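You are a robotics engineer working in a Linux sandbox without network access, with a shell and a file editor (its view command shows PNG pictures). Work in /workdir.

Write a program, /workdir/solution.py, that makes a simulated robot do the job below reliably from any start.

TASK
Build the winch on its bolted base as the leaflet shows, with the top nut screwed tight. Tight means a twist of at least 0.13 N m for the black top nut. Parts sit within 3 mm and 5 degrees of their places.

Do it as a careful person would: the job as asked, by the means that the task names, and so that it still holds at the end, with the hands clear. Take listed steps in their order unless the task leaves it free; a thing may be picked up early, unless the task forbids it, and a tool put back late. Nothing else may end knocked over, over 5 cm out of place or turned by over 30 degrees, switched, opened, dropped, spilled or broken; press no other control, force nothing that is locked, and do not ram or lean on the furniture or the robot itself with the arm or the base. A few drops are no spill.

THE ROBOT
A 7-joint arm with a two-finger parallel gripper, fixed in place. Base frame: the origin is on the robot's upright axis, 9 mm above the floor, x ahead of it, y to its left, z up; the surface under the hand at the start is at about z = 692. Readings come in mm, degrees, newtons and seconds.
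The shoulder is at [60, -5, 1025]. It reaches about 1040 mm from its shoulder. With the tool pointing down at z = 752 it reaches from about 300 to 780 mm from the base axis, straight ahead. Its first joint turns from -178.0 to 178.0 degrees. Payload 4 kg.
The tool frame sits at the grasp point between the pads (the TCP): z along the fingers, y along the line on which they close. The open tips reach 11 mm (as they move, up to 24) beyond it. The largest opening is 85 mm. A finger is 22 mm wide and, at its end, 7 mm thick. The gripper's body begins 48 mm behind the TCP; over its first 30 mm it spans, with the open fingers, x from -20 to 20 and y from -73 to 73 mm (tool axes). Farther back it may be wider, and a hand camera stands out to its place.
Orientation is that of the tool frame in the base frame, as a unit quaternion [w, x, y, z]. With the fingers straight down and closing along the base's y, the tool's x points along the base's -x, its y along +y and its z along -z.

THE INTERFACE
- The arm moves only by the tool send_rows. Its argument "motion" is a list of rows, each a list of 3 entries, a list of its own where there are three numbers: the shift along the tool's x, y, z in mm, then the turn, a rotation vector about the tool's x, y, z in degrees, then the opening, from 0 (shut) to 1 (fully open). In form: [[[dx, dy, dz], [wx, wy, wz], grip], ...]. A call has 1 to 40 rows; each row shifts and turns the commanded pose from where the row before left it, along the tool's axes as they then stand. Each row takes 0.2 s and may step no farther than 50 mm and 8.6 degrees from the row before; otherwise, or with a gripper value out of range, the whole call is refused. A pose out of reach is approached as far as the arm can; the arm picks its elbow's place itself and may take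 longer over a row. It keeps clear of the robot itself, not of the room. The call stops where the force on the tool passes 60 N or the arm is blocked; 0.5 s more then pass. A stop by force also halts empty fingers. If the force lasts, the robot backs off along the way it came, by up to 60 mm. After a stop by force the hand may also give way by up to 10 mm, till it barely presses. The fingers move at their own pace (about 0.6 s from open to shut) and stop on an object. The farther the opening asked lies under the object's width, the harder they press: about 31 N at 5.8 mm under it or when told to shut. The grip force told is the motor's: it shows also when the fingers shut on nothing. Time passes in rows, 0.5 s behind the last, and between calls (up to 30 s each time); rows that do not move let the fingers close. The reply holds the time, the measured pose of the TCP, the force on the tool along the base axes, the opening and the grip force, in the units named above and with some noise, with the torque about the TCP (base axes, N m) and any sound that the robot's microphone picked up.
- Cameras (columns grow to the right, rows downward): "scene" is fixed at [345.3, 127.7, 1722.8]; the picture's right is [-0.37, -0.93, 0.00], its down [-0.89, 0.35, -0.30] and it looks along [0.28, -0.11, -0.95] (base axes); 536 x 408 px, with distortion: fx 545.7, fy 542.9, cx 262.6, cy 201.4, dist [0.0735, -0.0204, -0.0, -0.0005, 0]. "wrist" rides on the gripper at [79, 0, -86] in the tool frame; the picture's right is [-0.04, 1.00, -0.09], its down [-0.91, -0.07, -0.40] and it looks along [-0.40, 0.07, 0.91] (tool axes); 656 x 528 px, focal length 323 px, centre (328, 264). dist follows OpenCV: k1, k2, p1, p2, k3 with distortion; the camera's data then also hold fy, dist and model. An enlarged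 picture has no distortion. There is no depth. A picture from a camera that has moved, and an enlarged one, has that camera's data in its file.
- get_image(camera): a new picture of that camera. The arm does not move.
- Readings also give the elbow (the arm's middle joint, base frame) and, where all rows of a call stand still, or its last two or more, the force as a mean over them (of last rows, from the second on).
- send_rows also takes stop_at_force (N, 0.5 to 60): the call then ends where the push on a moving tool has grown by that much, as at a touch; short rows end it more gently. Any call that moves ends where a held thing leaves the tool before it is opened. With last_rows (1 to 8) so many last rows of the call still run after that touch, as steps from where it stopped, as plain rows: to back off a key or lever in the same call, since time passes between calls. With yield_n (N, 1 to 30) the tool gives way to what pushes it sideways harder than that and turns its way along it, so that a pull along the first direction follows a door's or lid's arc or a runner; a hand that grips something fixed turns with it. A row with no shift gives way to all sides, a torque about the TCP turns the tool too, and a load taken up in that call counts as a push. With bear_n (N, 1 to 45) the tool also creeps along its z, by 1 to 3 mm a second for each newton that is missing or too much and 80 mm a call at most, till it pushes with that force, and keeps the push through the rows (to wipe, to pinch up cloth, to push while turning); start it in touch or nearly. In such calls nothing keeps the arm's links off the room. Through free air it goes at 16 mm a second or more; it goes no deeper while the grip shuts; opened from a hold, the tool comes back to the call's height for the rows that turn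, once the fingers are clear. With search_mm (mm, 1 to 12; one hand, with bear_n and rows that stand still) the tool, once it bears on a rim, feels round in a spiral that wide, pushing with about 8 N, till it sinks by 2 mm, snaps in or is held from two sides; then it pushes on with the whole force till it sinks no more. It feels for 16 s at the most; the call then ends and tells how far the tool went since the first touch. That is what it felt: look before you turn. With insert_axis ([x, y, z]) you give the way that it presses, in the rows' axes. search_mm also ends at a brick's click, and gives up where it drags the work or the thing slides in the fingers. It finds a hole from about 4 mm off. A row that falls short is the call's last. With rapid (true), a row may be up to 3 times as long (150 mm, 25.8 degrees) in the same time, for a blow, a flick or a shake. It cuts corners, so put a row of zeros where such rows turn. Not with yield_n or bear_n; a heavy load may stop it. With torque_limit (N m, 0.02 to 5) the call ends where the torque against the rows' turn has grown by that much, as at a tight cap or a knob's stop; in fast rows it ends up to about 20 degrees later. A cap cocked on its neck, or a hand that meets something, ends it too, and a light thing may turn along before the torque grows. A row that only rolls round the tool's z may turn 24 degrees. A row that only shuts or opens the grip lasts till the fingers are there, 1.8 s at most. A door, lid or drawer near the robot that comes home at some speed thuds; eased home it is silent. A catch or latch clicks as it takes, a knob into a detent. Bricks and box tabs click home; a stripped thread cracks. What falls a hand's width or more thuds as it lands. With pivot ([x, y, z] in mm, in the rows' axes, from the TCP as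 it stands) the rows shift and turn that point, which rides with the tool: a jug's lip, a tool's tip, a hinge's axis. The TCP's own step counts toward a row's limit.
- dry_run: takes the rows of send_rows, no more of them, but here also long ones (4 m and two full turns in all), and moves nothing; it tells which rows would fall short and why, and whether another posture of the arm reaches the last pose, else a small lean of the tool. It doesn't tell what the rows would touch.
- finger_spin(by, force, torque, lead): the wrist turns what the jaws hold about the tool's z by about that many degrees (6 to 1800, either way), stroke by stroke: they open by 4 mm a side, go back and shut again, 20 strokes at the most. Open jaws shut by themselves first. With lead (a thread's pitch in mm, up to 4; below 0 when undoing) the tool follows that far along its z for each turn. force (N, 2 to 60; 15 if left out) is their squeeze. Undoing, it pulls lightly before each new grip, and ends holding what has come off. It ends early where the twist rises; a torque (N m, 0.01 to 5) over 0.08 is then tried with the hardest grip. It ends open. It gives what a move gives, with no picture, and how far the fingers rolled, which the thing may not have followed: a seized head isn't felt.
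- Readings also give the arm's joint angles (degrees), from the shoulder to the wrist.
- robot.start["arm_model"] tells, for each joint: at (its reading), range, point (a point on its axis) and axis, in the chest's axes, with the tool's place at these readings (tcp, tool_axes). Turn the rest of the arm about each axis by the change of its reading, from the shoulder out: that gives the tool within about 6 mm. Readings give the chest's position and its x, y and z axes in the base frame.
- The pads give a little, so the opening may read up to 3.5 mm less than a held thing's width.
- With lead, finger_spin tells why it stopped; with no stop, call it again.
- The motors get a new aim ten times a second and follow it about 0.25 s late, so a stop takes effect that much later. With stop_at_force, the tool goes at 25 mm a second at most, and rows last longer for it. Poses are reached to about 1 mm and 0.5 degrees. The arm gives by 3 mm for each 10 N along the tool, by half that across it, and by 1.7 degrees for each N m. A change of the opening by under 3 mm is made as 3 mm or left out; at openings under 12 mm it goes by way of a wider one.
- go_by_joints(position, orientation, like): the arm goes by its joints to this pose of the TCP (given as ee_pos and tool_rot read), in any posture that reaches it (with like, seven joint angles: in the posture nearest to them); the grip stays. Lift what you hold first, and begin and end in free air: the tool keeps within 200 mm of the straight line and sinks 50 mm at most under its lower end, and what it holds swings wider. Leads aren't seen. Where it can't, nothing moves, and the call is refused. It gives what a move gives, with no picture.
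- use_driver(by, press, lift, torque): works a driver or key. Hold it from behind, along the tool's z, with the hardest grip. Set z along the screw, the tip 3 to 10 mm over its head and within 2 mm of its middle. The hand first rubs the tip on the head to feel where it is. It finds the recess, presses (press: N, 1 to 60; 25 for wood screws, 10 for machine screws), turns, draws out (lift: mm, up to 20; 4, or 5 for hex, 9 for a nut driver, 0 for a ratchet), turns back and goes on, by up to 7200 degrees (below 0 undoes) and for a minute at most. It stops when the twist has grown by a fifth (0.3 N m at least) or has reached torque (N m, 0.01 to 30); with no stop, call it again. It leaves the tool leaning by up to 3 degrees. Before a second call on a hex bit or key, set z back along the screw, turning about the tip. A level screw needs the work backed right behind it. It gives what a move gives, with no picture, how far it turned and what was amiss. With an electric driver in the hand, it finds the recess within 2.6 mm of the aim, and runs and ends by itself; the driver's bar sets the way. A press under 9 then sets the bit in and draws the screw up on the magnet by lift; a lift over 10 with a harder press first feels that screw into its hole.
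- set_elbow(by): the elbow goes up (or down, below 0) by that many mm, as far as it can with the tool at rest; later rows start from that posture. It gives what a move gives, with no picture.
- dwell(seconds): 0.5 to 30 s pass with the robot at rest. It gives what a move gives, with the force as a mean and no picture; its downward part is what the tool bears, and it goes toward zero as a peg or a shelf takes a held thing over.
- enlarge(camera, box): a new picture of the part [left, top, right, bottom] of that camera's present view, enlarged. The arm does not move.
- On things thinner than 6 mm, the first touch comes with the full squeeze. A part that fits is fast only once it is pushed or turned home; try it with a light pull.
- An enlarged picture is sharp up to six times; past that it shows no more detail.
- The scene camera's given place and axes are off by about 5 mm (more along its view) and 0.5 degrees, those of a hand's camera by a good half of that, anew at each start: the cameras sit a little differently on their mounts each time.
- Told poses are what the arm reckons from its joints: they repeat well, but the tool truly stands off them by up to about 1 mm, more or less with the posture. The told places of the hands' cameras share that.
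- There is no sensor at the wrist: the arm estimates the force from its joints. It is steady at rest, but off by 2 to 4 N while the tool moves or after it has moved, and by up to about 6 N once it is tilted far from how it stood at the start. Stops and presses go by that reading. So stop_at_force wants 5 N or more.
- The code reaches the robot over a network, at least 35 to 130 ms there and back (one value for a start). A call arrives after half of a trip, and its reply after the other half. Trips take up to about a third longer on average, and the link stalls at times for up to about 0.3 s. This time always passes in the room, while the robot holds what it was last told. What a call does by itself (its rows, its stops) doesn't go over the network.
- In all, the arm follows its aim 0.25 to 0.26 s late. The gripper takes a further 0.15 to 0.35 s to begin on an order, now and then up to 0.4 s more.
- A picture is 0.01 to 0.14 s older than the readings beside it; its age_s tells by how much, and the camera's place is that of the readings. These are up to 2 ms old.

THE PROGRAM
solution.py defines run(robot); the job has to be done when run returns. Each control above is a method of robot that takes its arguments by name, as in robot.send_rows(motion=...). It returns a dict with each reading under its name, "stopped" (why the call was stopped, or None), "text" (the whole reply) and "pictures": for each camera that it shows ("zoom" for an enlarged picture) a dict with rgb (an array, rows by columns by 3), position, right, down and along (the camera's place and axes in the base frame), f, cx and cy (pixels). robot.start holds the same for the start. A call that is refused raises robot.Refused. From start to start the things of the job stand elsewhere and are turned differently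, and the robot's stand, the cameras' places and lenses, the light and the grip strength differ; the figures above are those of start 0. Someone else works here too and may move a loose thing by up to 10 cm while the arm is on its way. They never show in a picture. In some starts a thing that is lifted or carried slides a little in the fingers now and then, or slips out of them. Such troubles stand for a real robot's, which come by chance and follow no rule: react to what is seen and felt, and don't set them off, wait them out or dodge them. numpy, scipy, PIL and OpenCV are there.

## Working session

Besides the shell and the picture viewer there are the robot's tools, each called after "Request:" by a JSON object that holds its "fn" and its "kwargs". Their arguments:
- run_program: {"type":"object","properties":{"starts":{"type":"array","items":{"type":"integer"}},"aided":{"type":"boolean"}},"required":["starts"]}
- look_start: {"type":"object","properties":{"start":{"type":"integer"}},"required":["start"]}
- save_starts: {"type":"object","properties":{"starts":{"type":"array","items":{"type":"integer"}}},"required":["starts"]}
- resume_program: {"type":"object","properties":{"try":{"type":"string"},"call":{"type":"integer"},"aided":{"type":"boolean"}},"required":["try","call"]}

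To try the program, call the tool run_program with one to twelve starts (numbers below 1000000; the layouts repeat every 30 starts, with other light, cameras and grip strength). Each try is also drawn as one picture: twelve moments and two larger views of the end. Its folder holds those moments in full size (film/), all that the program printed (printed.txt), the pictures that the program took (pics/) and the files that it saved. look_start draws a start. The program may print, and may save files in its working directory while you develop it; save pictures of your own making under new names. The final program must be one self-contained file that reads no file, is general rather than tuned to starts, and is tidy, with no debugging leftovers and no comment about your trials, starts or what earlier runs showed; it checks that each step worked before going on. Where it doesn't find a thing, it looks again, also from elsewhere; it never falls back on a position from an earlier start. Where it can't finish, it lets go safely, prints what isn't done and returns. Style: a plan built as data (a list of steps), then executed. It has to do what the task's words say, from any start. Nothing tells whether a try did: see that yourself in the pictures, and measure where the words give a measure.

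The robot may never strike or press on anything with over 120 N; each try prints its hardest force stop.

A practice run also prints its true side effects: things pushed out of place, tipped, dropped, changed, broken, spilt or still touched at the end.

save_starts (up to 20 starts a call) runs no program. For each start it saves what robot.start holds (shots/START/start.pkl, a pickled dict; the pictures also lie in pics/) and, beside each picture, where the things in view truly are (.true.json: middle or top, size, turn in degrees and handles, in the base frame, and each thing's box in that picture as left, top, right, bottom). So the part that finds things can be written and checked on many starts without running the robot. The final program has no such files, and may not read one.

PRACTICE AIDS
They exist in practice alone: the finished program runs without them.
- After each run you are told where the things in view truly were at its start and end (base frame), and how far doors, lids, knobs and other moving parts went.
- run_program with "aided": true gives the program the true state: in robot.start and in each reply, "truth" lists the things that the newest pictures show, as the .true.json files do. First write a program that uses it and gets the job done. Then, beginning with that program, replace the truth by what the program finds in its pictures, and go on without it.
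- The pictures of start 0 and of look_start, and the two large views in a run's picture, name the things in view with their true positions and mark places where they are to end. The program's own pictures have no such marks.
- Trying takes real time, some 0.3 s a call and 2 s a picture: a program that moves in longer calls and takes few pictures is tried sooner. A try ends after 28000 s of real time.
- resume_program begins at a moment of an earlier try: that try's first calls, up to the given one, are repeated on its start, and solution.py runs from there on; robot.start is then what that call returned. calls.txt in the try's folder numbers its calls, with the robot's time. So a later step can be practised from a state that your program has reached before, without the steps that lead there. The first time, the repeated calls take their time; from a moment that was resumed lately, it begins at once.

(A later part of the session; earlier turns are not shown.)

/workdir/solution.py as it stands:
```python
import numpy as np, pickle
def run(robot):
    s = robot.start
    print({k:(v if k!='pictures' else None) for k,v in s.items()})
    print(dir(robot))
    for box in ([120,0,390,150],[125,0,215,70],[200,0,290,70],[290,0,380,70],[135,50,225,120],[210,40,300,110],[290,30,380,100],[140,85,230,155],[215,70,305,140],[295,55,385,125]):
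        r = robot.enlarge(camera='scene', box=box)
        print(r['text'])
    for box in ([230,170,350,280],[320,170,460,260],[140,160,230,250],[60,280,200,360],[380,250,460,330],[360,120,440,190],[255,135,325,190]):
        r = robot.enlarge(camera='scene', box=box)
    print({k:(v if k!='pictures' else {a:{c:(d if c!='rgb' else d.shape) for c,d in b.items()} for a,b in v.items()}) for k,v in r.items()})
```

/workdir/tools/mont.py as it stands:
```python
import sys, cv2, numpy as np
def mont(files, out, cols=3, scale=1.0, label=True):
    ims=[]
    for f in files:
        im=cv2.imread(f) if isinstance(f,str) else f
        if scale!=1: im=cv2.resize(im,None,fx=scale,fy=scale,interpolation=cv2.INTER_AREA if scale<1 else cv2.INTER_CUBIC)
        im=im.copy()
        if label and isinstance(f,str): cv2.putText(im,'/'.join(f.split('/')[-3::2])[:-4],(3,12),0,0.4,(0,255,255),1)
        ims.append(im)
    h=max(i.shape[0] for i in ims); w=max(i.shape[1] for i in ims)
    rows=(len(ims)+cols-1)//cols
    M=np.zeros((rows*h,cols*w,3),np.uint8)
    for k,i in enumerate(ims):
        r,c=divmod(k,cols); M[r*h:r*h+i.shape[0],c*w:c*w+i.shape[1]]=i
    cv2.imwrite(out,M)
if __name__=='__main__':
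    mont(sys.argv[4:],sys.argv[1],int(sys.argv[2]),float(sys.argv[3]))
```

View /workdir/tmp/a.png

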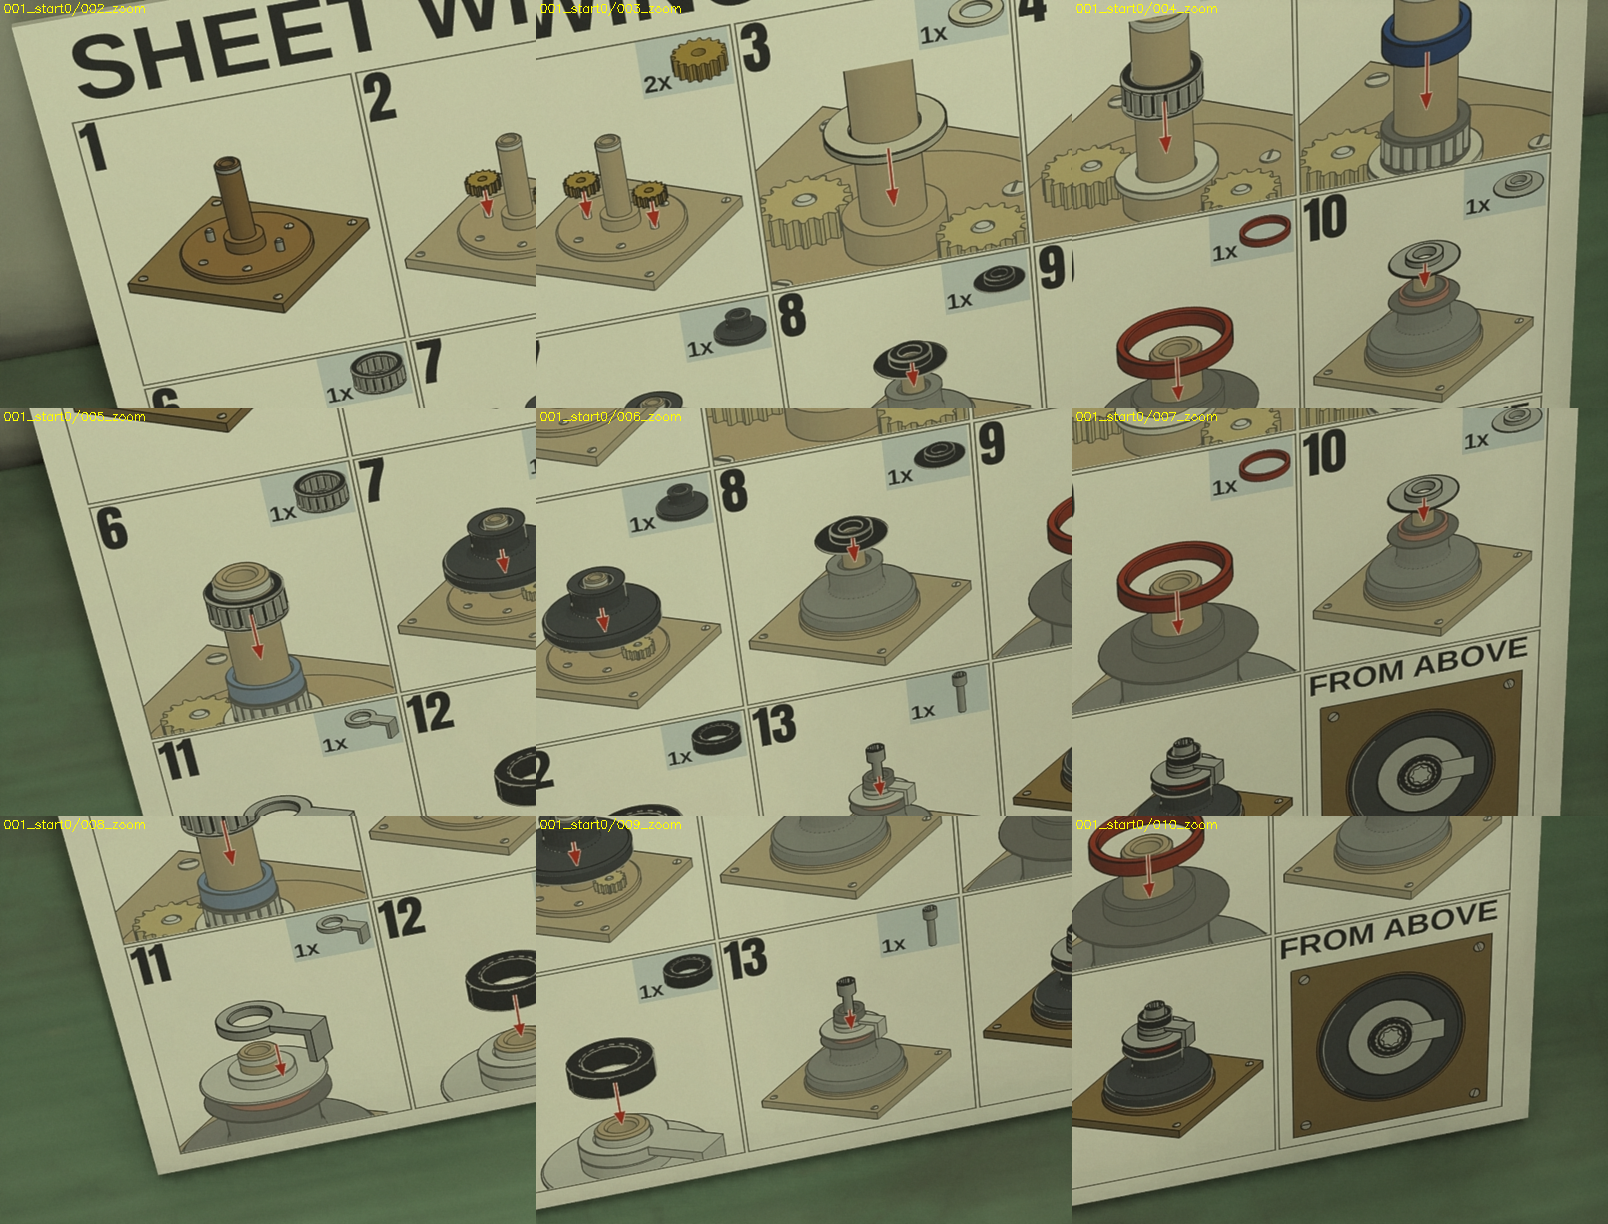

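View /workdir/tmp/b.png

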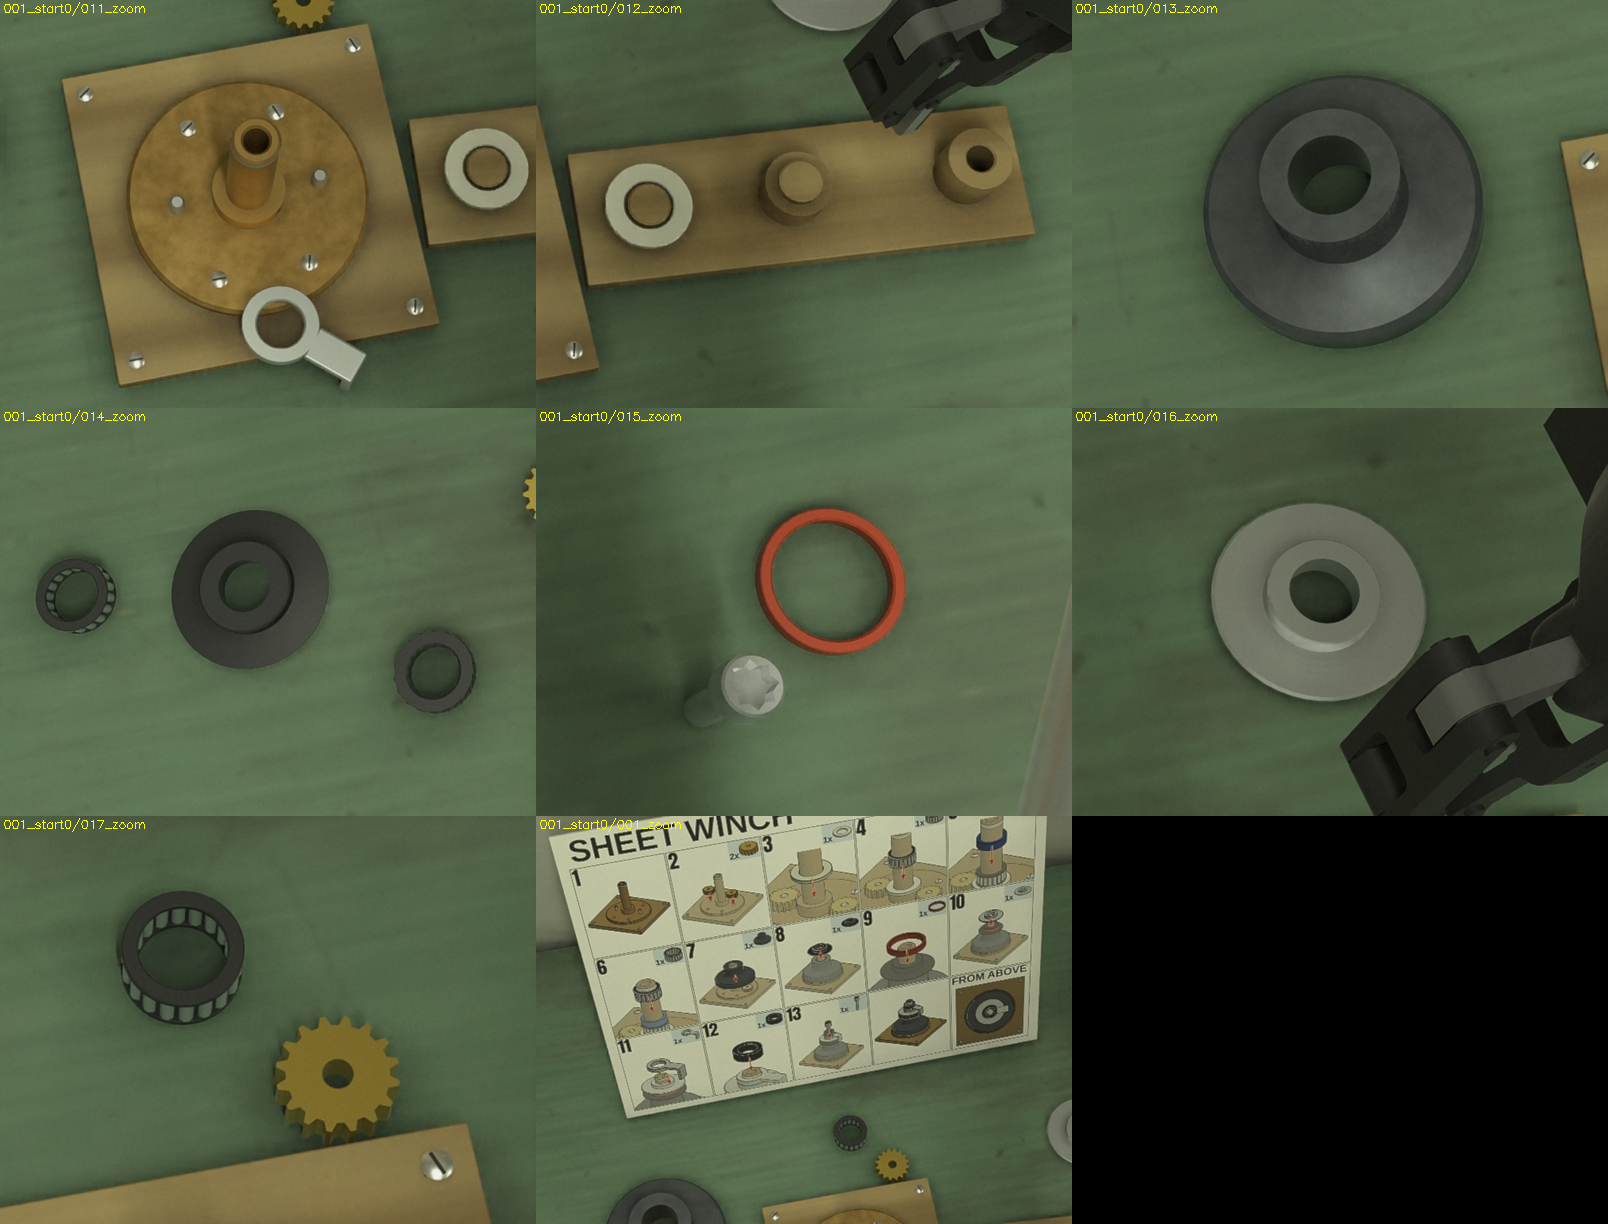

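View /workdir/tmp/c.png

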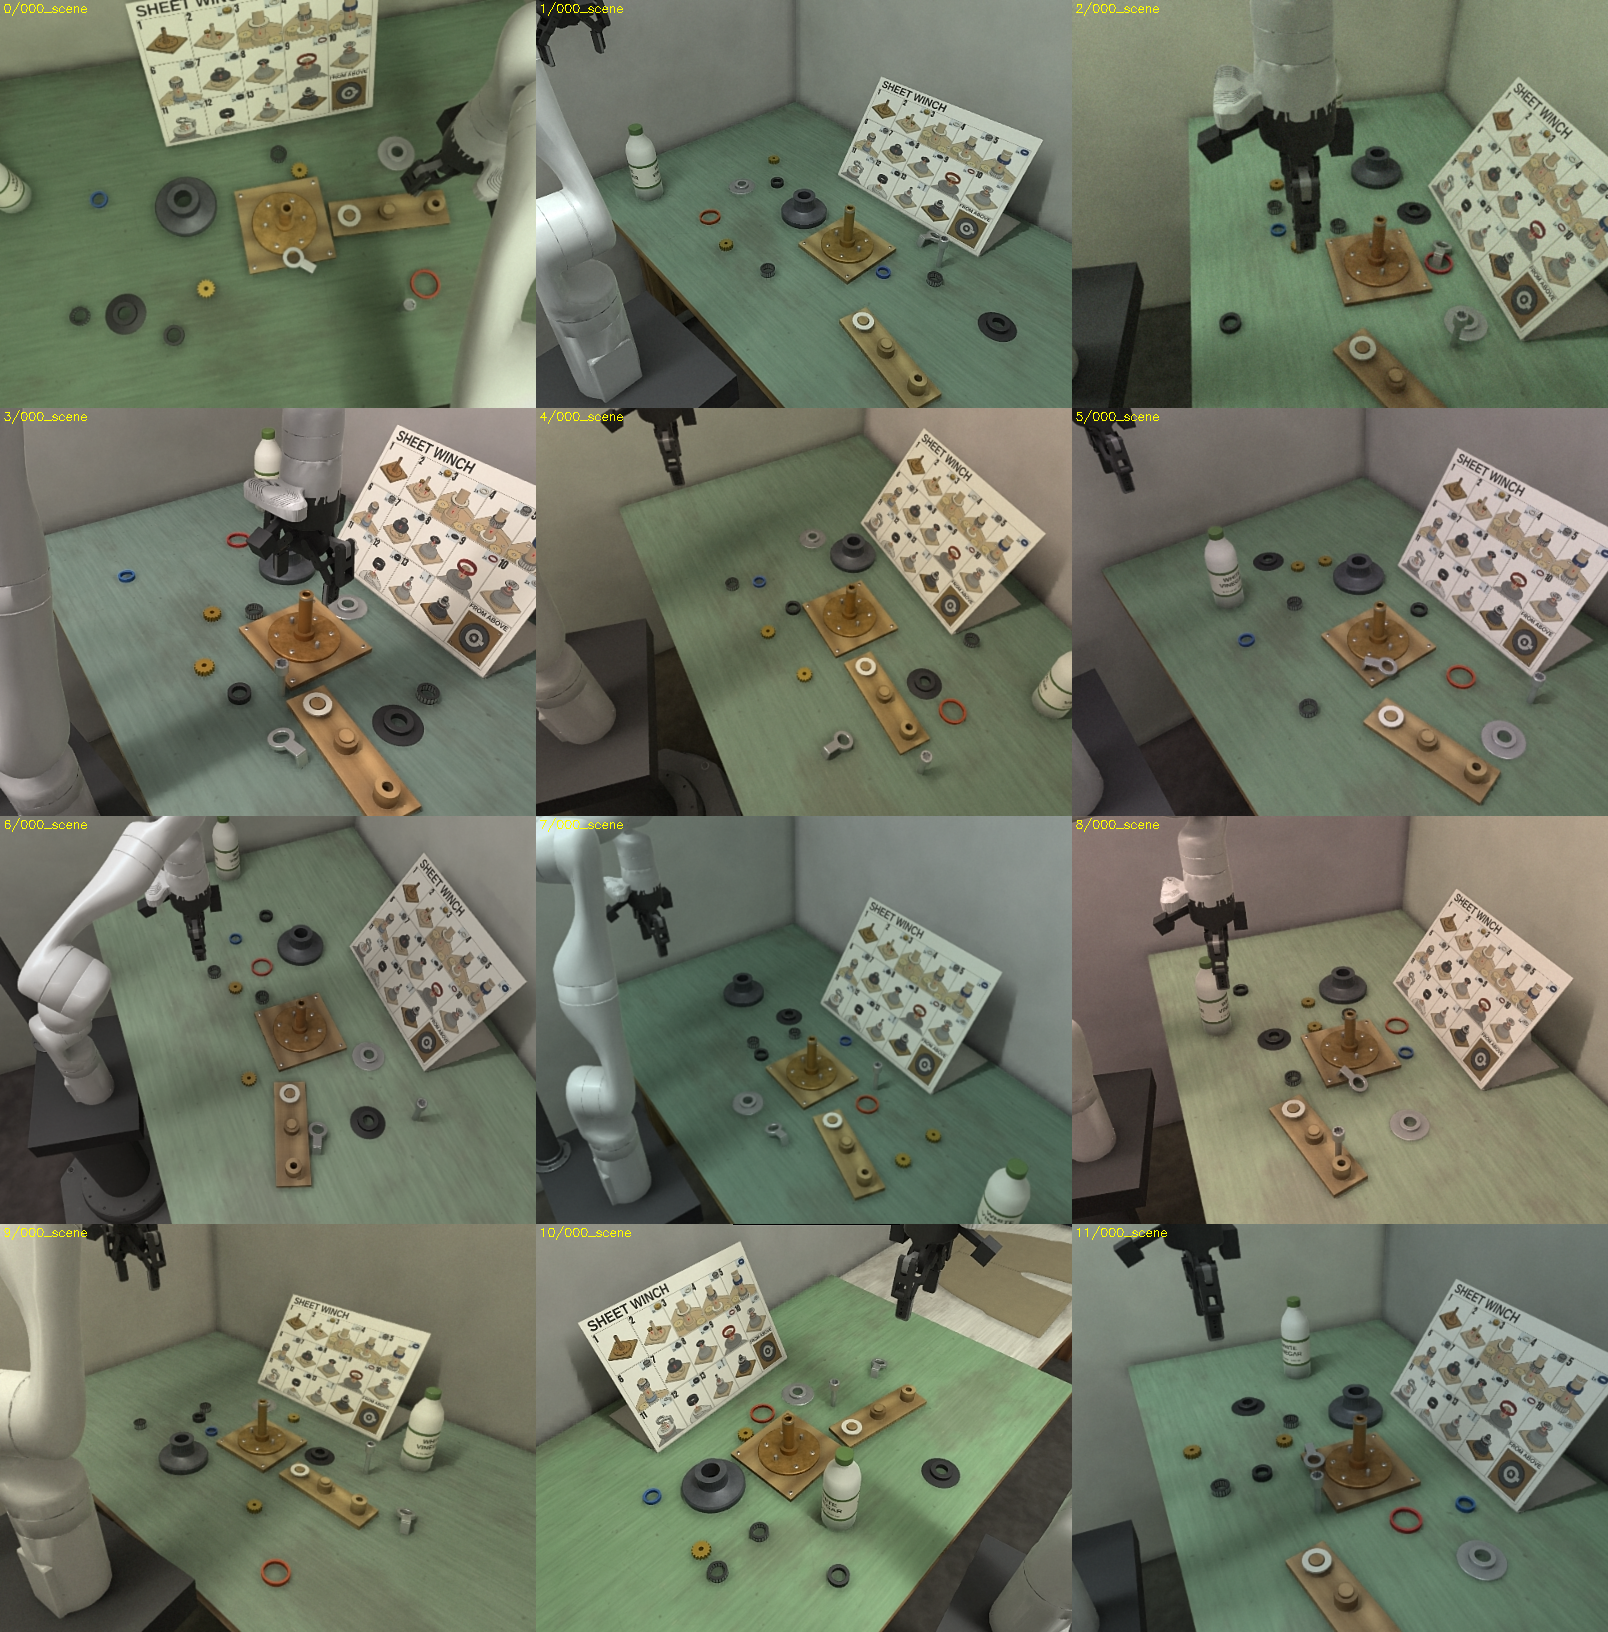

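```bash
cd /workdir; cat > tools/truths.py <<'EOF'
import json,pickle,sys
for s in range(12):
    th={}
    for c in ('scene','wrist'):
        for t in json.load(open(f'shots/{s}/pics/000_{c}.true.json'))['things']:
            th[(t['name'],tuple(t['centre']))]=t
    st=pickle.load(open(f'shots/{s}/start.pkl','rb'))
    w=st['pictures']['wrist']; sc=st['pictures']['scene']
    print('==',s,st['ee_pos'],st['tool_rot'],st['joint angles'],'wrist',w['position'],w['along'],w['f'],w['rgb'].shape,w.get('dist'),'scene',sc['position'],sc['f'],sc['rgb'].shape)
    for k,t in sorted(th.items()):
        if s<3 or t['name'] in ('feeder arm','winch drum','winch spindle') or t['tilt'] or 'vin' in t['name'] or 'bottle' in t['name']:
            print('   ',t['name'],t['centre'],t['size'],t['yaw'],t['tilt'],t['foot_top_z'],{k:v for k,v in t.items() if k not in('name','centre','size','yaw','tilt','foot_top_z','box')} or '')
EOF
python3 tools/truths.py; python3 tools/mont.py tmp/c.png 3 0.8 shots/{1..9}/pics/000_wrist.png
```

```text
== 0 [498.0, -216.2, 992.5] [0.0, 0.0, 1.0, 0.0] [-4.8, 29.0, 34.8, 82.3, -16.8, 74.0, -139.1] wrist [ 418.6 -216.4 1079. ] [ 0.4029  0.0684 -0.9127] 322.9 (528, 656, 3) None scene [ 345.3  127.7 1722.8] 545.7 (408, 536, 3)
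    black lower jaw [536.0, 312.0, 699.0] [75.0, 75.0, 14.0] 111.0 0 [692.0, 705.0] 
    black top nut [466.0, 241.0, 698.0] [37.0, 37.0, 12.0] -80.0 0 [692.0, 704.0] 
    blue spacer [765.0, 294.0, 696.0] [32.0, 32.0, 9.0] -45.0 0 [692.0, 701.0] 
    brass gear [524.0, 159.0, 697.0] [33.0, 32.0, 11.0] -1.0 0 [692.0, 703.0] 
    brass gear [678.0, -92.0, 697.0] [33.0, 32.0, 11.0] -173.0 0 [692.0, 703.0] 
    feeder arm [506.0, -19.0, 705.0] [65.0, 39.0, 26.0] -142.0 0 [692.0, 718.0] 
    red stripper ring [384.0, -223.0, 696.0] [53.0, 53.0, 8.0] 85.0 0 [692.0, 700.0] 
    roller bearing [561.0, 388.0, 699.0] [33.0, 33.0, 15.0] 167.0 0 [692.0, 707.0] 
    roller bearing [726.0, -67.0, 699.0] [33.0, 33.0, 15.0] 82.0 0 [692.0, 707.0] 
    silver upper jaw [643.0, -289.0, 697.0] [75.0, 75.0, 11.0] 12.0 0 [692.0, 703.0] 
    white thrust washer [554.0, -142.0, 712.0] [43.0, 43.0, 4.0] -91.0 0 [710.0, 714.0] 
    winch drum [689.0, 142.0, 720.0] [120.0, 120.0, 56.0] 3.0 0 [692.0, 748.0] 
    winch spindle [360.0, -159.0, 730.0] [22.0, 22.0, 77.0] -106.0 0 [692.0, 769.0] 
    wooden parts holder [534.0, -218.0, 711.0] [226.0, 69.0, 39.0] -105.0 0 [692.0, 731.0] 
== 1 [437.8, -230.8, 1080.7] [0.0, 0.0, 1.0, 0.0] [-5.1, 20.0, 39.1, 79.3, -12.5, 85.0, -136.4] wrist [ 358.5 -228.2 1167.8] [ 0.4045 -0.041  -0.9136] 303.4 (528, 656, 3) None scene [-479.3  147.  1441.1] 507.1 (408, 536, 3)
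    black lower jaw [-321.0, -536.0, 706.0] [66.0, 66.0, 13.0] -1.0 0 [700.0, 713.0] 
    black top nut [275.0, -567.0, 706.0] [33.0, 33.0, 12.0] -160.0 0 [700.0, 712.0] 
    blue spacer [-100.0, -500.0, 704.0] [28.0, 28.0, 9.0] 8.0 0 [700.0, 709.0] 
    bottle cap [466.0, -324.0, 877.0] [29.0, 29.0, 15.0] -29.0 0 [869.0, 884.0] 
    brass gear [188.0, -331.0, 705.0] [29.0, 28.0, 11.0] -159.0 0 [700.0, 711.0] 
    brass gear [357.0, -634.0, 705.0] [29.0, 28.0, 11.0] 81.0 0 [700.0, 711.0] 
    feeder arm [-112.0, -647.0, 704.0] [57.0, 34.0, 26.0] 73.0 19 [682.0, 725.0] 
    red stripper ring [289.0, -367.0, 704.0] [47.0, 47.0, 8.0] -24.0 0 [700.0, 708.0] 
    roller bearing [-183.0, -553.0, 707.0] [29.0, 29.0, 15.0] 111.0 0 [700.0, 714.0] 
    roller bearing [68.0, -340.0, 707.0] [29.0, 29.0, 15.0] 92.0 0 [700.0, 714.0] 
    silver upper jaw [330.0, -498.0, 705.0] [66.0, 66.0, 11.0] 87.0 0 [700.0, 711.0] 
    vinegar bottle [466.0, -324.0, 791.0] [63.0, 61.0, 182.0] -29.0 0 [700.0, 882.0] 
    white thrust washer [-154.0, -364.0, 720.0] [38.0, 38.0, 4.0] 170.0 0 [718.0, 722.0] 
    winch drum [146.0, -528.0, 727.0] [105.0, 105.0, 55.0] 157.0 0 [700.0, 755.0] 
    winch spindle [-166.0, -596.0, 737.0] [19.0, 19.0, 75.0] -73.0 0 [700.0, 775.0] 
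== 2 [454.3, -70.5, 1077.0] [0.0, 0.0, 1.0, 0.0] [19.9, 13.6, 39.3, 87.8, -8.7, 81.7, -160.2] wrist [ 372.6  -76.5 1160.9] [ 0.4454 -0.0626 -0.8931] 336.3 (528, 656, 3) None scene [ 424.  -491.9 1449.4] 507.6 (408, 536, 3)
    black lower jaw [718.0, 269.0, 755.0] [72.0, 72.0, 14.0] 156.0 0 [748.0, 762.0] 
    black top nut [338.0, 38.0, 754.0] [36.0, 36.0, 13.0] 65.0 0 [748.0, 760.0] 
    blue spacer [433.0, 254.0, 752.0] [31.0, 31.0, 10.0] 158.0 0 [748.0, 757.0] 
    brass gear [440.0, 399.0, 753.0] [32.0, 30.0, 12.0] -67.0 0 [748.0, 759.0] 
    brass gear [469.0, 201.0, 753.0] [32.0, 30.0, 12.0] 110.0 0 [748.0, 759.0] 
    feeder arm [734.0, 145.0, 752.0] [62.0, 38.0, 27.0] -120.0 19 [729.0, 775.0] 
    red stripper ring [723.0, 121.0, 752.0] [51.0, 51.0, 9.0] 9.0 0 [748.0, 756.0] 
    roller bearing [431.0, 322.0, 755.0] [32.0, 32.0, 16.0] -9.0 0 [748.0, 763.0] 
    roller bearing [553.0, 245.0, 755.0] [32.0, 32.0, 16.0] -17.0 0 [748.0, 763.0] 
    silver upper jaw [727.0, -15.0, 753.0] [72.0, 72.0, 12.0] 178.0 0 [748.0, 759.0] 
    white thrust washer [543.0, -50.0, 769.0] [41.0, 41.0, 4.0] 109.0 0 [767.0, 771.0] 
    winch drum [669.0, 415.0, 777.0] [115.0, 115.0, 58.0] 179.0 0 [748.0, 806.0] 
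    winch spindle [692.0, -53.0, 788.0] [21.0, 21.0, 80.0] 99.0 0 [748.0, 827.0] 
    wooden parts holder [582.0, -115.0, 768.0] [217.0, 66.0, 41.0] -59.0 0 [748.0, 788.0] 
== 3 [441.8, -125.4, 1116.9] [-0.001, 0.0, 1.0, 0.001] [6.5, 12.8, 32.7, 80.5, -6.9, 88.8, -154.3] wrist [ 365.4 -131.  1203.3] [ 0.3575  0.071  -0.9312] 301.0 (528, 656, 3) None scene [   7.3 -509.9 1542.6] 504.4 (408, 536, 3)
    feeder arm [366.0, -176.0, 851.0] [74.0, 45.0, 28.0] -95.0 16 [827.0, 874.0] 
    winch drum [728.0, 181.0, 876.0] [137.0, 137.0, 60.0] -21.0 0 [846.0, 906.0] 
    winch spindle [439.0, -88.0, 887.0] [25.0, 25.0, 82.0] -131.0 0 [846.0, 928.0] 
== 4 [302.8, 315.8, 1041.5] [0.0, 0.0, 1.0, 0.0] [47.5, 13.3, -6.0, 92.2, 1.4, 74.6, 126.3] wrist [ 226.3  314.7 1123.8] [ 0.4969 -0.0121 -0.8678] 322.5 (528, 656, 3) None scene [ 369.7 -481.2 1575.7] 474.1 (408, 536, 3)
    feeder arm [494.0, -149.0, 705.0] [62.0, 38.0, 25.0] -156.0 18 [683.0, 726.0] 
    winch drum [667.0, 322.0, 728.0] [115.0, 115.0, 54.0] -63.0 0 [701.0, 755.0] 
    winch spindle [628.0, -230.0, 738.0] [21.0, 21.0, 74.0] -123.0 0 [701.0, 775.0] 
== 5 [342.3, 422.9, 960.8] [0.001, 0.0, 1.0, 0.0] [57.1, 30.8, 1.4, 80.9, -0.7, 68.3, 124.4] wrist [ 260.2  419.8 1046.4] [ 0.3669  0.0343 -0.9296] 310.4 (528, 656, 3) None scene [ 146.9 -518.6 1414. ] 500.8 (408, 536, 3)
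    bottle cap [462.0, 319.0, 844.0] [30.0, 30.0, 15.0] 13.0 0 [837.0, 852.0] 
    feeder arm [589.0, -48.0, 680.0] [66.0, 40.0, 25.0] 137.0 17 [658.0, 703.0] 
    vinegar bottle [462.0, 319.0, 758.0] [63.0, 62.0, 184.0] 13.0 0 [666.0, 850.0] 
    winch drum [741.0, 204.0, 692.0] [121.0, 121.0, 53.0] -72.0 0 [666.0, 718.0] 
    winch spindle [763.0, -270.0, 702.0] [22.0, 22.0, 72.0] 102.0 0 [666.0, 738.0] 
== 6 [372.1, 55.0, 1185.0] [0.0, 0.0, 1.0, 0.0] [124.1, -32.3, 65.4, 81.6, 31.1, 110.0, 129.2] wrist [ 292.2   60.6 1270.7] [ 0.4421 -0.0017 -0.897 ] 335.4 (528, 656, 3) None scene [ 399.9 -700.6 2015.8] 556.6 (408, 536, 3)
    feeder arm [569.0, -258.0, 823.0] [70.0, 43.0, 29.0] -106.0 18 [798.0, 847.0] 
    winch drum [641.0, 307.0, 849.0] [130.0, 130.0, 63.0] 119.0 0 [818.0, 881.0] 
    winch spindle [801.0, -247.0, 861.0] [23.0, 23.0, 86.0] 65.0 0 [818.0, 904.0] 
== 7 [312.7, 316.3, 1091.6] [0.0, 0.0, 1.0, 0.0] [50.6, 12.7, -0.8, 83.5, 0.2, 83.8, 128.6] wrist [ 236.1  321.4 1171.8] [ 0.412   0.0527 -0.9096] 273.5 (528, 656, 3) None scene [ -33.9 -788.3 1766.9] 556.6 (408, 536, 3)
    feeder arm [388.0, -75.0, 750.0] [67.0, 41.0, 29.0] -89.0 19 [725.0, 774.0] 
    winch drum [598.0, 448.0, 776.0] [124.0, 124.0, 62.0] 171.0 0 [745.0, 808.0] 
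    winch spindle [672.0, -87.0, 788.0] [22.0, 22.0, 85.0] 7.0 0 [745.0, 830.0] 
== 8 [376.2, 12.8, 1132.9] [0.001, 0.0, 1.0, -0.001] [-110.8, -28.1, -71.5, 88.9, -27.0, 99.4, -143.3] wrist [ 294.9    9.2 1216.4] [ 0.4063 -0.0643 -0.9115] 310.2 (528, 656, 3) None scene [ 421.5 -825.4 1666. ] 540.3 (408, 536, 3)
    bottle cap [329.0, 302.0, 973.0] [33.0, 33.0, 17.0] 78.0 0 [964.0, 981.0] 
    feeder arm [625.0, 35.0, 782.0] [74.0, 45.0, 28.0] 133.0 26 [753.0, 812.0] 
    vinegar bottle [329.0, 302.0, 875.0] [71.0, 69.0, 207.0] 78.0 0 [772.0, 979.0] 
    winch drum [682.0, 406.0, 802.0] [137.0, 137.0, 60.0] 7.0 0 [772.0, 832.0] 
    winch spindle [553.0, -171.0, 825.0] [25.0, 25.0, 82.0] 49.0 0 [784.0, 866.0] 
== 9 [463.1, 284.5, 1032.9] [0.0, 0.0, 1.0, 0.0] [27.6, 26.7, -12.1, 74.7, 5.5, 79.1, 140.5] wrist [ 379.4  285.5 1116.3] [ 0.3794 -0.0514 -0.9238] 338.5 (528, 656, 3) None scene [-119.4 -450.7 1286.5] 438.3 (408, 536, 3)
    feeder arm [547.0, -310.0, 664.0] [61.0, 37.0, 28.0] -162.0 20 [640.0, 687.0] 
    winch drum [426.0, 167.0, 689.0] [112.0, 112.0, 60.0] -174.0 0 [659.0, 719.0] 
    winch spindle [637.0, -187.0, 700.0] [20.0, 20.0, 82.0] -57.0 0 [659.0, 741.0] 
== 10 [404.3, -192.7, 1114.4] [0.0, 0.0, 1.0, 0.0] [-4.9, 11.5, 31.3, 82.4, -5.9, 87.8, -144.1] wrist [ 324.7 -188.4 1198.6] [ 0.3945  0.0107 -0.9189] 275.2 (528, 656, 3) None scene [ 165.8  449.1 1526.9] 485.6 (408, 536, 3)
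    bottle cap [405.0, -7.0, 917.0] [31.0, 31.0, 15.0] -21.0 0 [909.0, 924.0] 
    feeder arm [558.0, -430.0, 738.0] [68.0, 41.0, 25.0] 103.0 16 [716.0, 759.0] 
    vinegar bottle [405.0, -7.0, 828.0] [65.0, 63.0, 189.0] -21.0 0 [733.0, 923.0] 
    winch drum [647.0, 76.0, 760.0] [125.0, 125.0, 54.0] -110.0 0 [733.0, 788.0] 
    winch spindle [579.0, -257.0, 770.0] [23.0, 23.0, 74.0] -169.0 0 [733.0, 807.0] 
== 11 [359.7, 111.7, 1168.1] [-0.001, 0.001, 1.0, 0.0] [3.8, 1.5, -16.9, 82.7, 0.4, 96.0, 159.3] wrist [ 275.4  114.8 1254.3] [ 0.3611 -0.0359 -0.9318] 271.6 (528, 656, 3) None scene [ 275.6 -563.2 1448.4] 483.3 (408, 536, 3)
    feeder arm [531.0, 186.0, 802.0] [72.0, 44.0, 31.0] 84.0 7 [782.0, 822.0] 
    winch drum [692.0, 325.0, 823.0] [133.0, 133.0, 66.0] -103.0 0 [790.0, 856.0] 
    winch spindle [493.0, 51.0, 835.0] [24.0, 24.0, 90.0] -28.0 0 [790.0, 880.0] 
```

View /workdir/tmp/c.png

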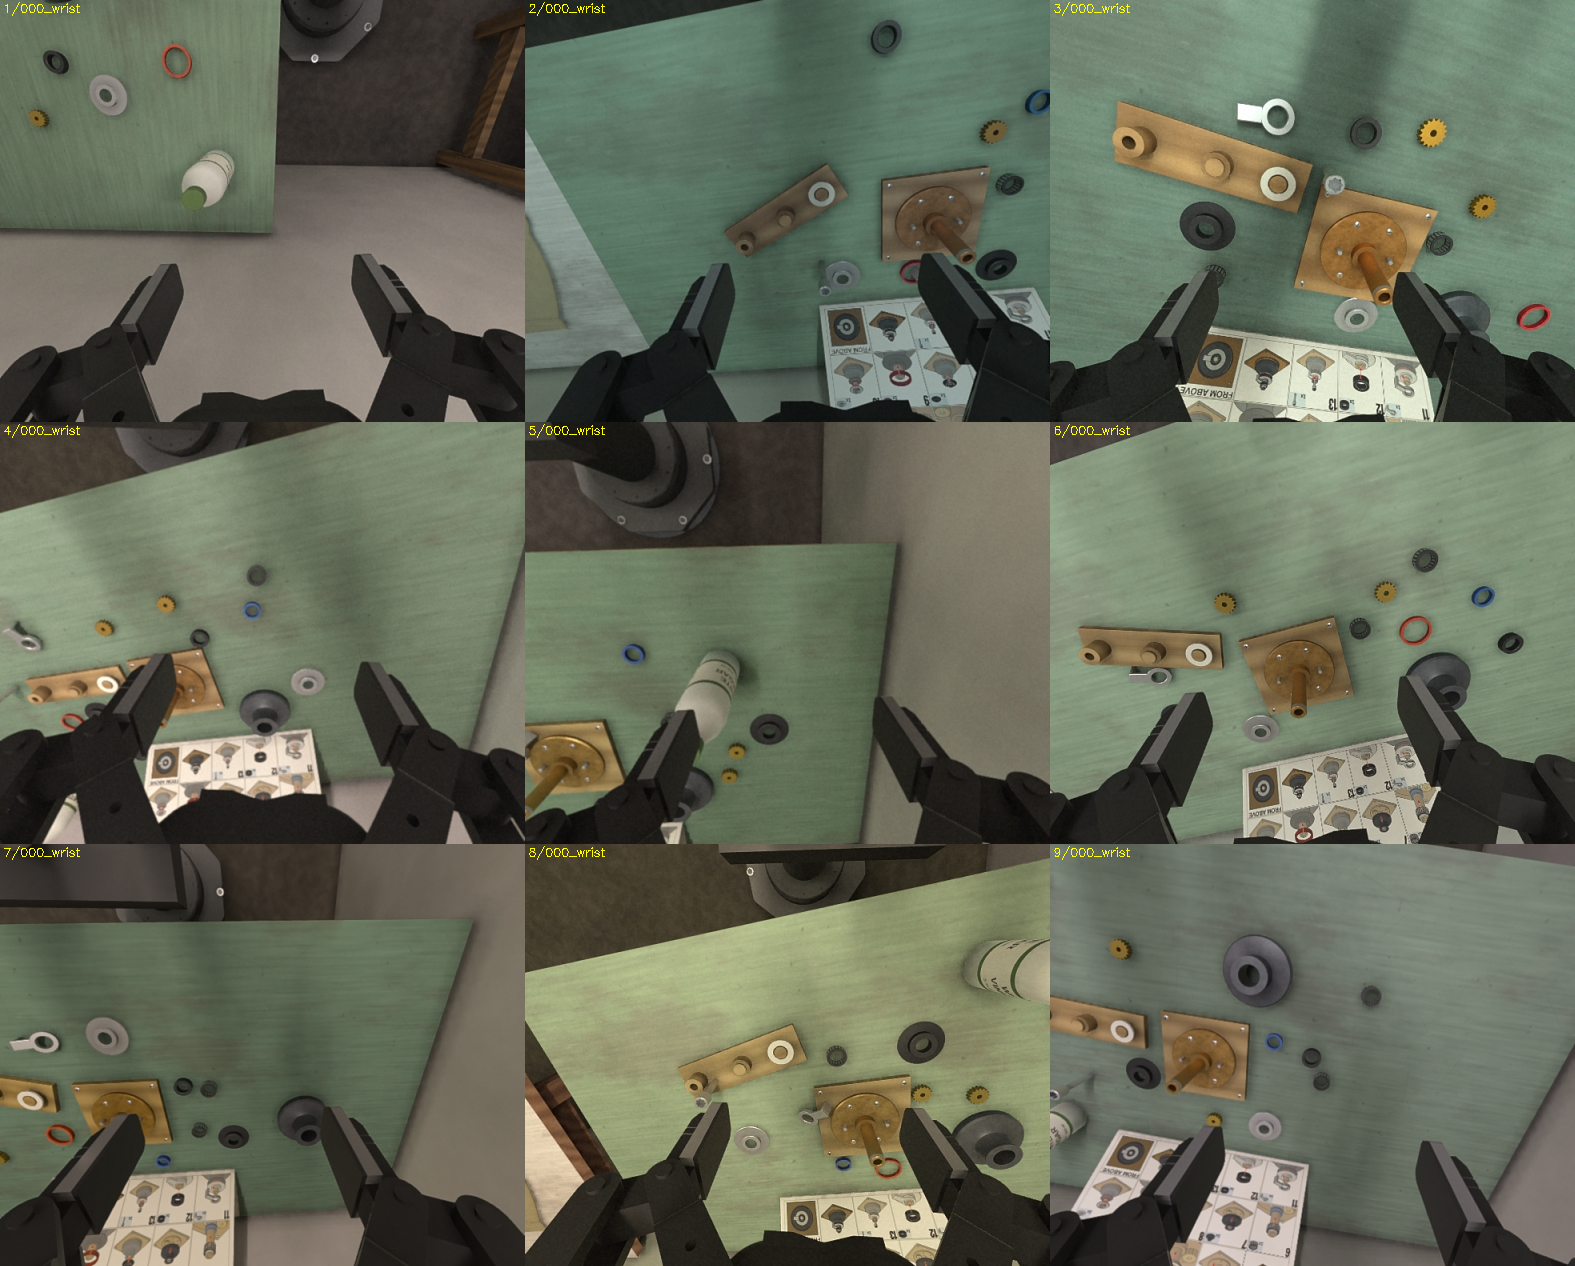

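```bash
cd /workdir; mkdir -p src
cat > src/explib.py <<'EOF'
import numpy as np, pickle, time, cv2
from scipy.spatial.transform import Rotation as Rot
def quat2R(q): return Rot.from_quat([q[1],q[2],q[3],q[0]]).as_matrix()
def down(yaw, tilt=0):
    return Rot.from_euler('z',yaw,degrees=True).as_matrix()@np.diag([-1.,1,-1])@Rot.from_euler('y',tilt,degrees=True).as_matrix()
class Arm:
    def __init__(s,robot):
        s.robot=robot; s.take(robot.start); s.grip=min(1,s.r['finger_gap']/85) if s.r['finger_force']<2 else 0; s.shots=[]
    def take(s,r):
        s.r=r; s.p=np.array(r['ee_pos'],float); s.R=quat2R(r['tool_rot']); return r
    def rows(s,p,R,step=40,turn=8):
        rv=Rot.from_matrix(s.R.T@R).as_rotvec(degrees=True); d=np.array(p,float)-s.p
        n=max(1,int(np.ceil(max(np.linalg.norm(d)/step,np.linalg.norm(rv)/turn))))
        out=[]
        for i in range(n):
            Ri=s.R@Rot.from_rotvec(rv*i/n,degrees=True).as_matrix()
            out.append([(Ri.T@d/n).tolist(),(rv/n).tolist(),s.grip])
        return out
    def go(s,p,R=None,step=40,turn=8,v=True,**kw):
        R=s.R if R is None else R
        rows=s.rows(p,R,step,turn)
        for i in range(0,len(rows),40):
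            r=s.take(s.robot.send_rows(motion=rows[i:i+40],**kw))
            if r['stopped']: break
        if v: print('go',np.round(p,1),'err',np.round(s.p-p,1),np.round(Rot.from_matrix(s.R@R.T).as_rotvec(degrees=True),2),'t',r['t'],'F',r['contact_force'],'gap',r['finger_gap'],r['finger_force'],r['stopped'] or '')
        return r
    def jaw(s,mm):
        s.grip=float(np.clip(mm/85,0,1))
        r=s.take(s.robot.send_rows(motion=[[[0,0,0],[0,0,0],s.grip]]))
        print('jaw',mm,r['finger_gap'],r['finger_force'],r['ee_pos'],r['contact_force'],r['t'])
        return r
    def shot(s,tag,pt=None,rad=None):
        if pt is None:
            pic=s.robot.get_image(camera='wrist')['pictures']['wrist']
            M=np.array([pic['right'],pic['down'],pic['along']]).T
            s.mount=(s.R.T@M,s.R.T@(pic['position']-s.p),pic['f'])
        else:
            Rm,tm,f=s.mount
            c=Rm.T@(s.R.T@(np.array(pt)-s.p)-tm)
            u,v=328+f*c[0]/c[2],264+f*c[1]/c[2]
            h=min(264,max(44,f*rad/c[2])); w=h*656/528
            u=np.clip(u,w,656-w); v=np.clip(v,h,528-h)
            box=[int(round(x)) for x in (u-w,v-h,u+w,v+h)]
            pic=s.robot.enlarge(camera='wrist',box=box)['pictures']['zoom']
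            pic=dict(pic); pic['box']=box
        d=dict(pic); d['rgb']=np.array(pic['rgb']); d.update(tag=tag,p=s.p.copy(),R=s.R.copy(),gap=s.r['finger_gap'],q=s.r['joint angles'])
        s.shots.append(d); return d
    def save(s): pickle.dump(s.shots,open('shots.pkl','wb'))
EOF
python3 - <<'EOF'
import json,numpy as np,pickle
c=json.load(open('/workdir/runs/001_start0/pics/011_zoom.json'))
def hit(u,v,z):
    d=np.array(c['right'])*(u-c['cx'])/c['f']+np.array(c['down'])*(v-c['cy'])/c['f']+np.array(c['along'])
    p=np.array(c['position']); return p+d*(z-p[2])/d[2]
print(hit(248,197,710),[hit(256,140,z) for z in (800,810,820)])
for s in range(12):
    st=pickle.load(open(f'/workdir/shots/{s}/start.pkl','rb')); print(st['chest position'],st['chest axes'],st['arm_model']['range'][0],list(st['pictures']['wrist'].keys()))
EOF
cat src/explib.py > solution.py; cat >> solution.py <<'EOF'
def run(robot):
    a=Arm(robot); a.shot('start')
    B=np.array([578,-18,692.])
    t0=time.time()
    r=a.go(B+[0,0,200],down(0)); print(r['text'], r.keys(), r['pictures'].keys(), time.time()-t0)
    for i in range(3): a.go(B+[0,0,200],down(0))
    for yaw in (0,-60,-120,-180,-240):
        for z in (150,230):
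            a.go(B+[0,0,z],down(yaw)); a.go(B+[0,0,z],down(yaw)); print(a.r['joint angles'])
            a.shot('base'); a.shot('top',B+[0,0,115],25); a.shot('disc',B+[0,0,20],70)
    a.go(B+[0,0,230],down(-120));a.go(B+[0,0,230],down(0))
    for g in (60,40,20,0,85):
        a.jaw(g); a.shot('fingers')
    print(time.time()-t0)
    a.save()
EOF
```

```text
[584.68842222 -11.98083036 710.        ] [array([588.10762502, -13.77716356, 800.        ]), array([585.47641972, -12.24403435, 810.        ]), array([582.84521442, -10.71090514, 820.        ])]
[-0.1, 0.1, 1024.8] [[1.0, 0.0, 0.0], [0.0, 1.0, 0.0], [0.0, 0.0, 1.0]] [-175.0, 175.0] ['position', 'right', 'down', 'along', 'f', 'cx', 'cy', 'age_s', 'rgb']
[0.0, 0.0, 1024.7] [[1.0, 0.0, 0.0], [0.0, 1.0, 0.0], [0.0, 0.0, 1.0]] [-175.0, 175.0] ['position', 'right', 'down', 'along', 'f', 'cx', 'cy', 'age_s', 'rgb']
[-0.2, 0.1, 1024.8] [[1.0, 0.0, 0.0], [0.0, 1.0, 0.0], [0.0, 0.0, 1.0]] [-175.0, 175.0] ['position', 'right', 'down', 'along', 'f', 'cx', 'cy', 'age_s', 'rgb']
[-0.1, 0.0, 1024.7] [[1.0, -0.0001, 0.0], [0.0001, 1.0, 0.0], [0.0, 0.0, 1.0]] [-175.0, 175.0] ['position', 'right', 'down', 'along', 'f', 'cx', 'cy', 'age_s', 'rgb']
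[0.2, -0.0, 1024.6] [[1.0, 0.0, 0.0], [0.0, 1.0, 0.0], [0.0, 0.0, 1.0]] [-175.0, 175.0] ['position', 'right', 'down', 'along', 'f', 'cx', 'cy', 'age_s', 'rgb']
[-0.1, -0.0, 1024.8] [[1.0, -0.0003, 0.0], [0.0003, 1.0, 0.0], [0.0, 0.0, 1.0]] [-175.0, 175.0] ['position', 'right', 'down', 'along', 'f', 'cx', 'cy', 'age_s', 'rgb']
[0.1, -0.1, 1025.0] [[1.0, -0.0005, 0.0], [0.0005, 1.0, 0.0], [0.0, 0.0, 1.0]] [-175.0, 175.0] ['position', 'right', 'down', 'along', 'f', 'cx', 'cy', 'age_s', 'rgb']
[0.2, 0.1, 1024.7] [[1.0, -0.0002, 0.0], [0.0002, 1.0, 0.0], [0.0, 0.0, 1.0]] [-175.0, 175.0] ['position', 'right', 'down', 'along', 'f', 'cx', 'cy', 'age_s', 'rgb']
[0.3, 0.1, 1024.8] [[1.0, 0.0005, 0.0], [-0.0005, 1.0, 0.0], [0.0, 0.0, 1.0]] [-175.0, 175.0] ['position', 'right', 'down', 'along', 'f', 'cx', 'cy', 'age_s', 'rgb']
[0.0, -0.2, 1024.8] [[1.0, 0.0004, 0.0], [-0.0004, 1.0, 0.0], [0.0, 0.0, 1.0]] [-175.0, 175.0] ['position', 'right', 'down', 'along', 'f', 'cx', 'cy', 'age_s', 'rgb']
[0.0, -0.1, 1025.0] [[1.0, 0.0, 0.0], [0.0, 1.0, 0.0], [0.0, 0.0, 1.0]] [-175.0, 175.0] ['position', 'right', 'down', 'along', 'f', 'cx', 'cy', 'age_s', 'rgb']
[0.2, 0.1, 1025.0] [[1.0, 0.0, 0.0], [0.0, 1.0, 0.0], [0.0, 0.0, 1.0]] [-175.0, 175.0] ['position', 'right', 'down', 'along', 'f', 'cx', 'cy', 'age_s', 'rgb']
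```

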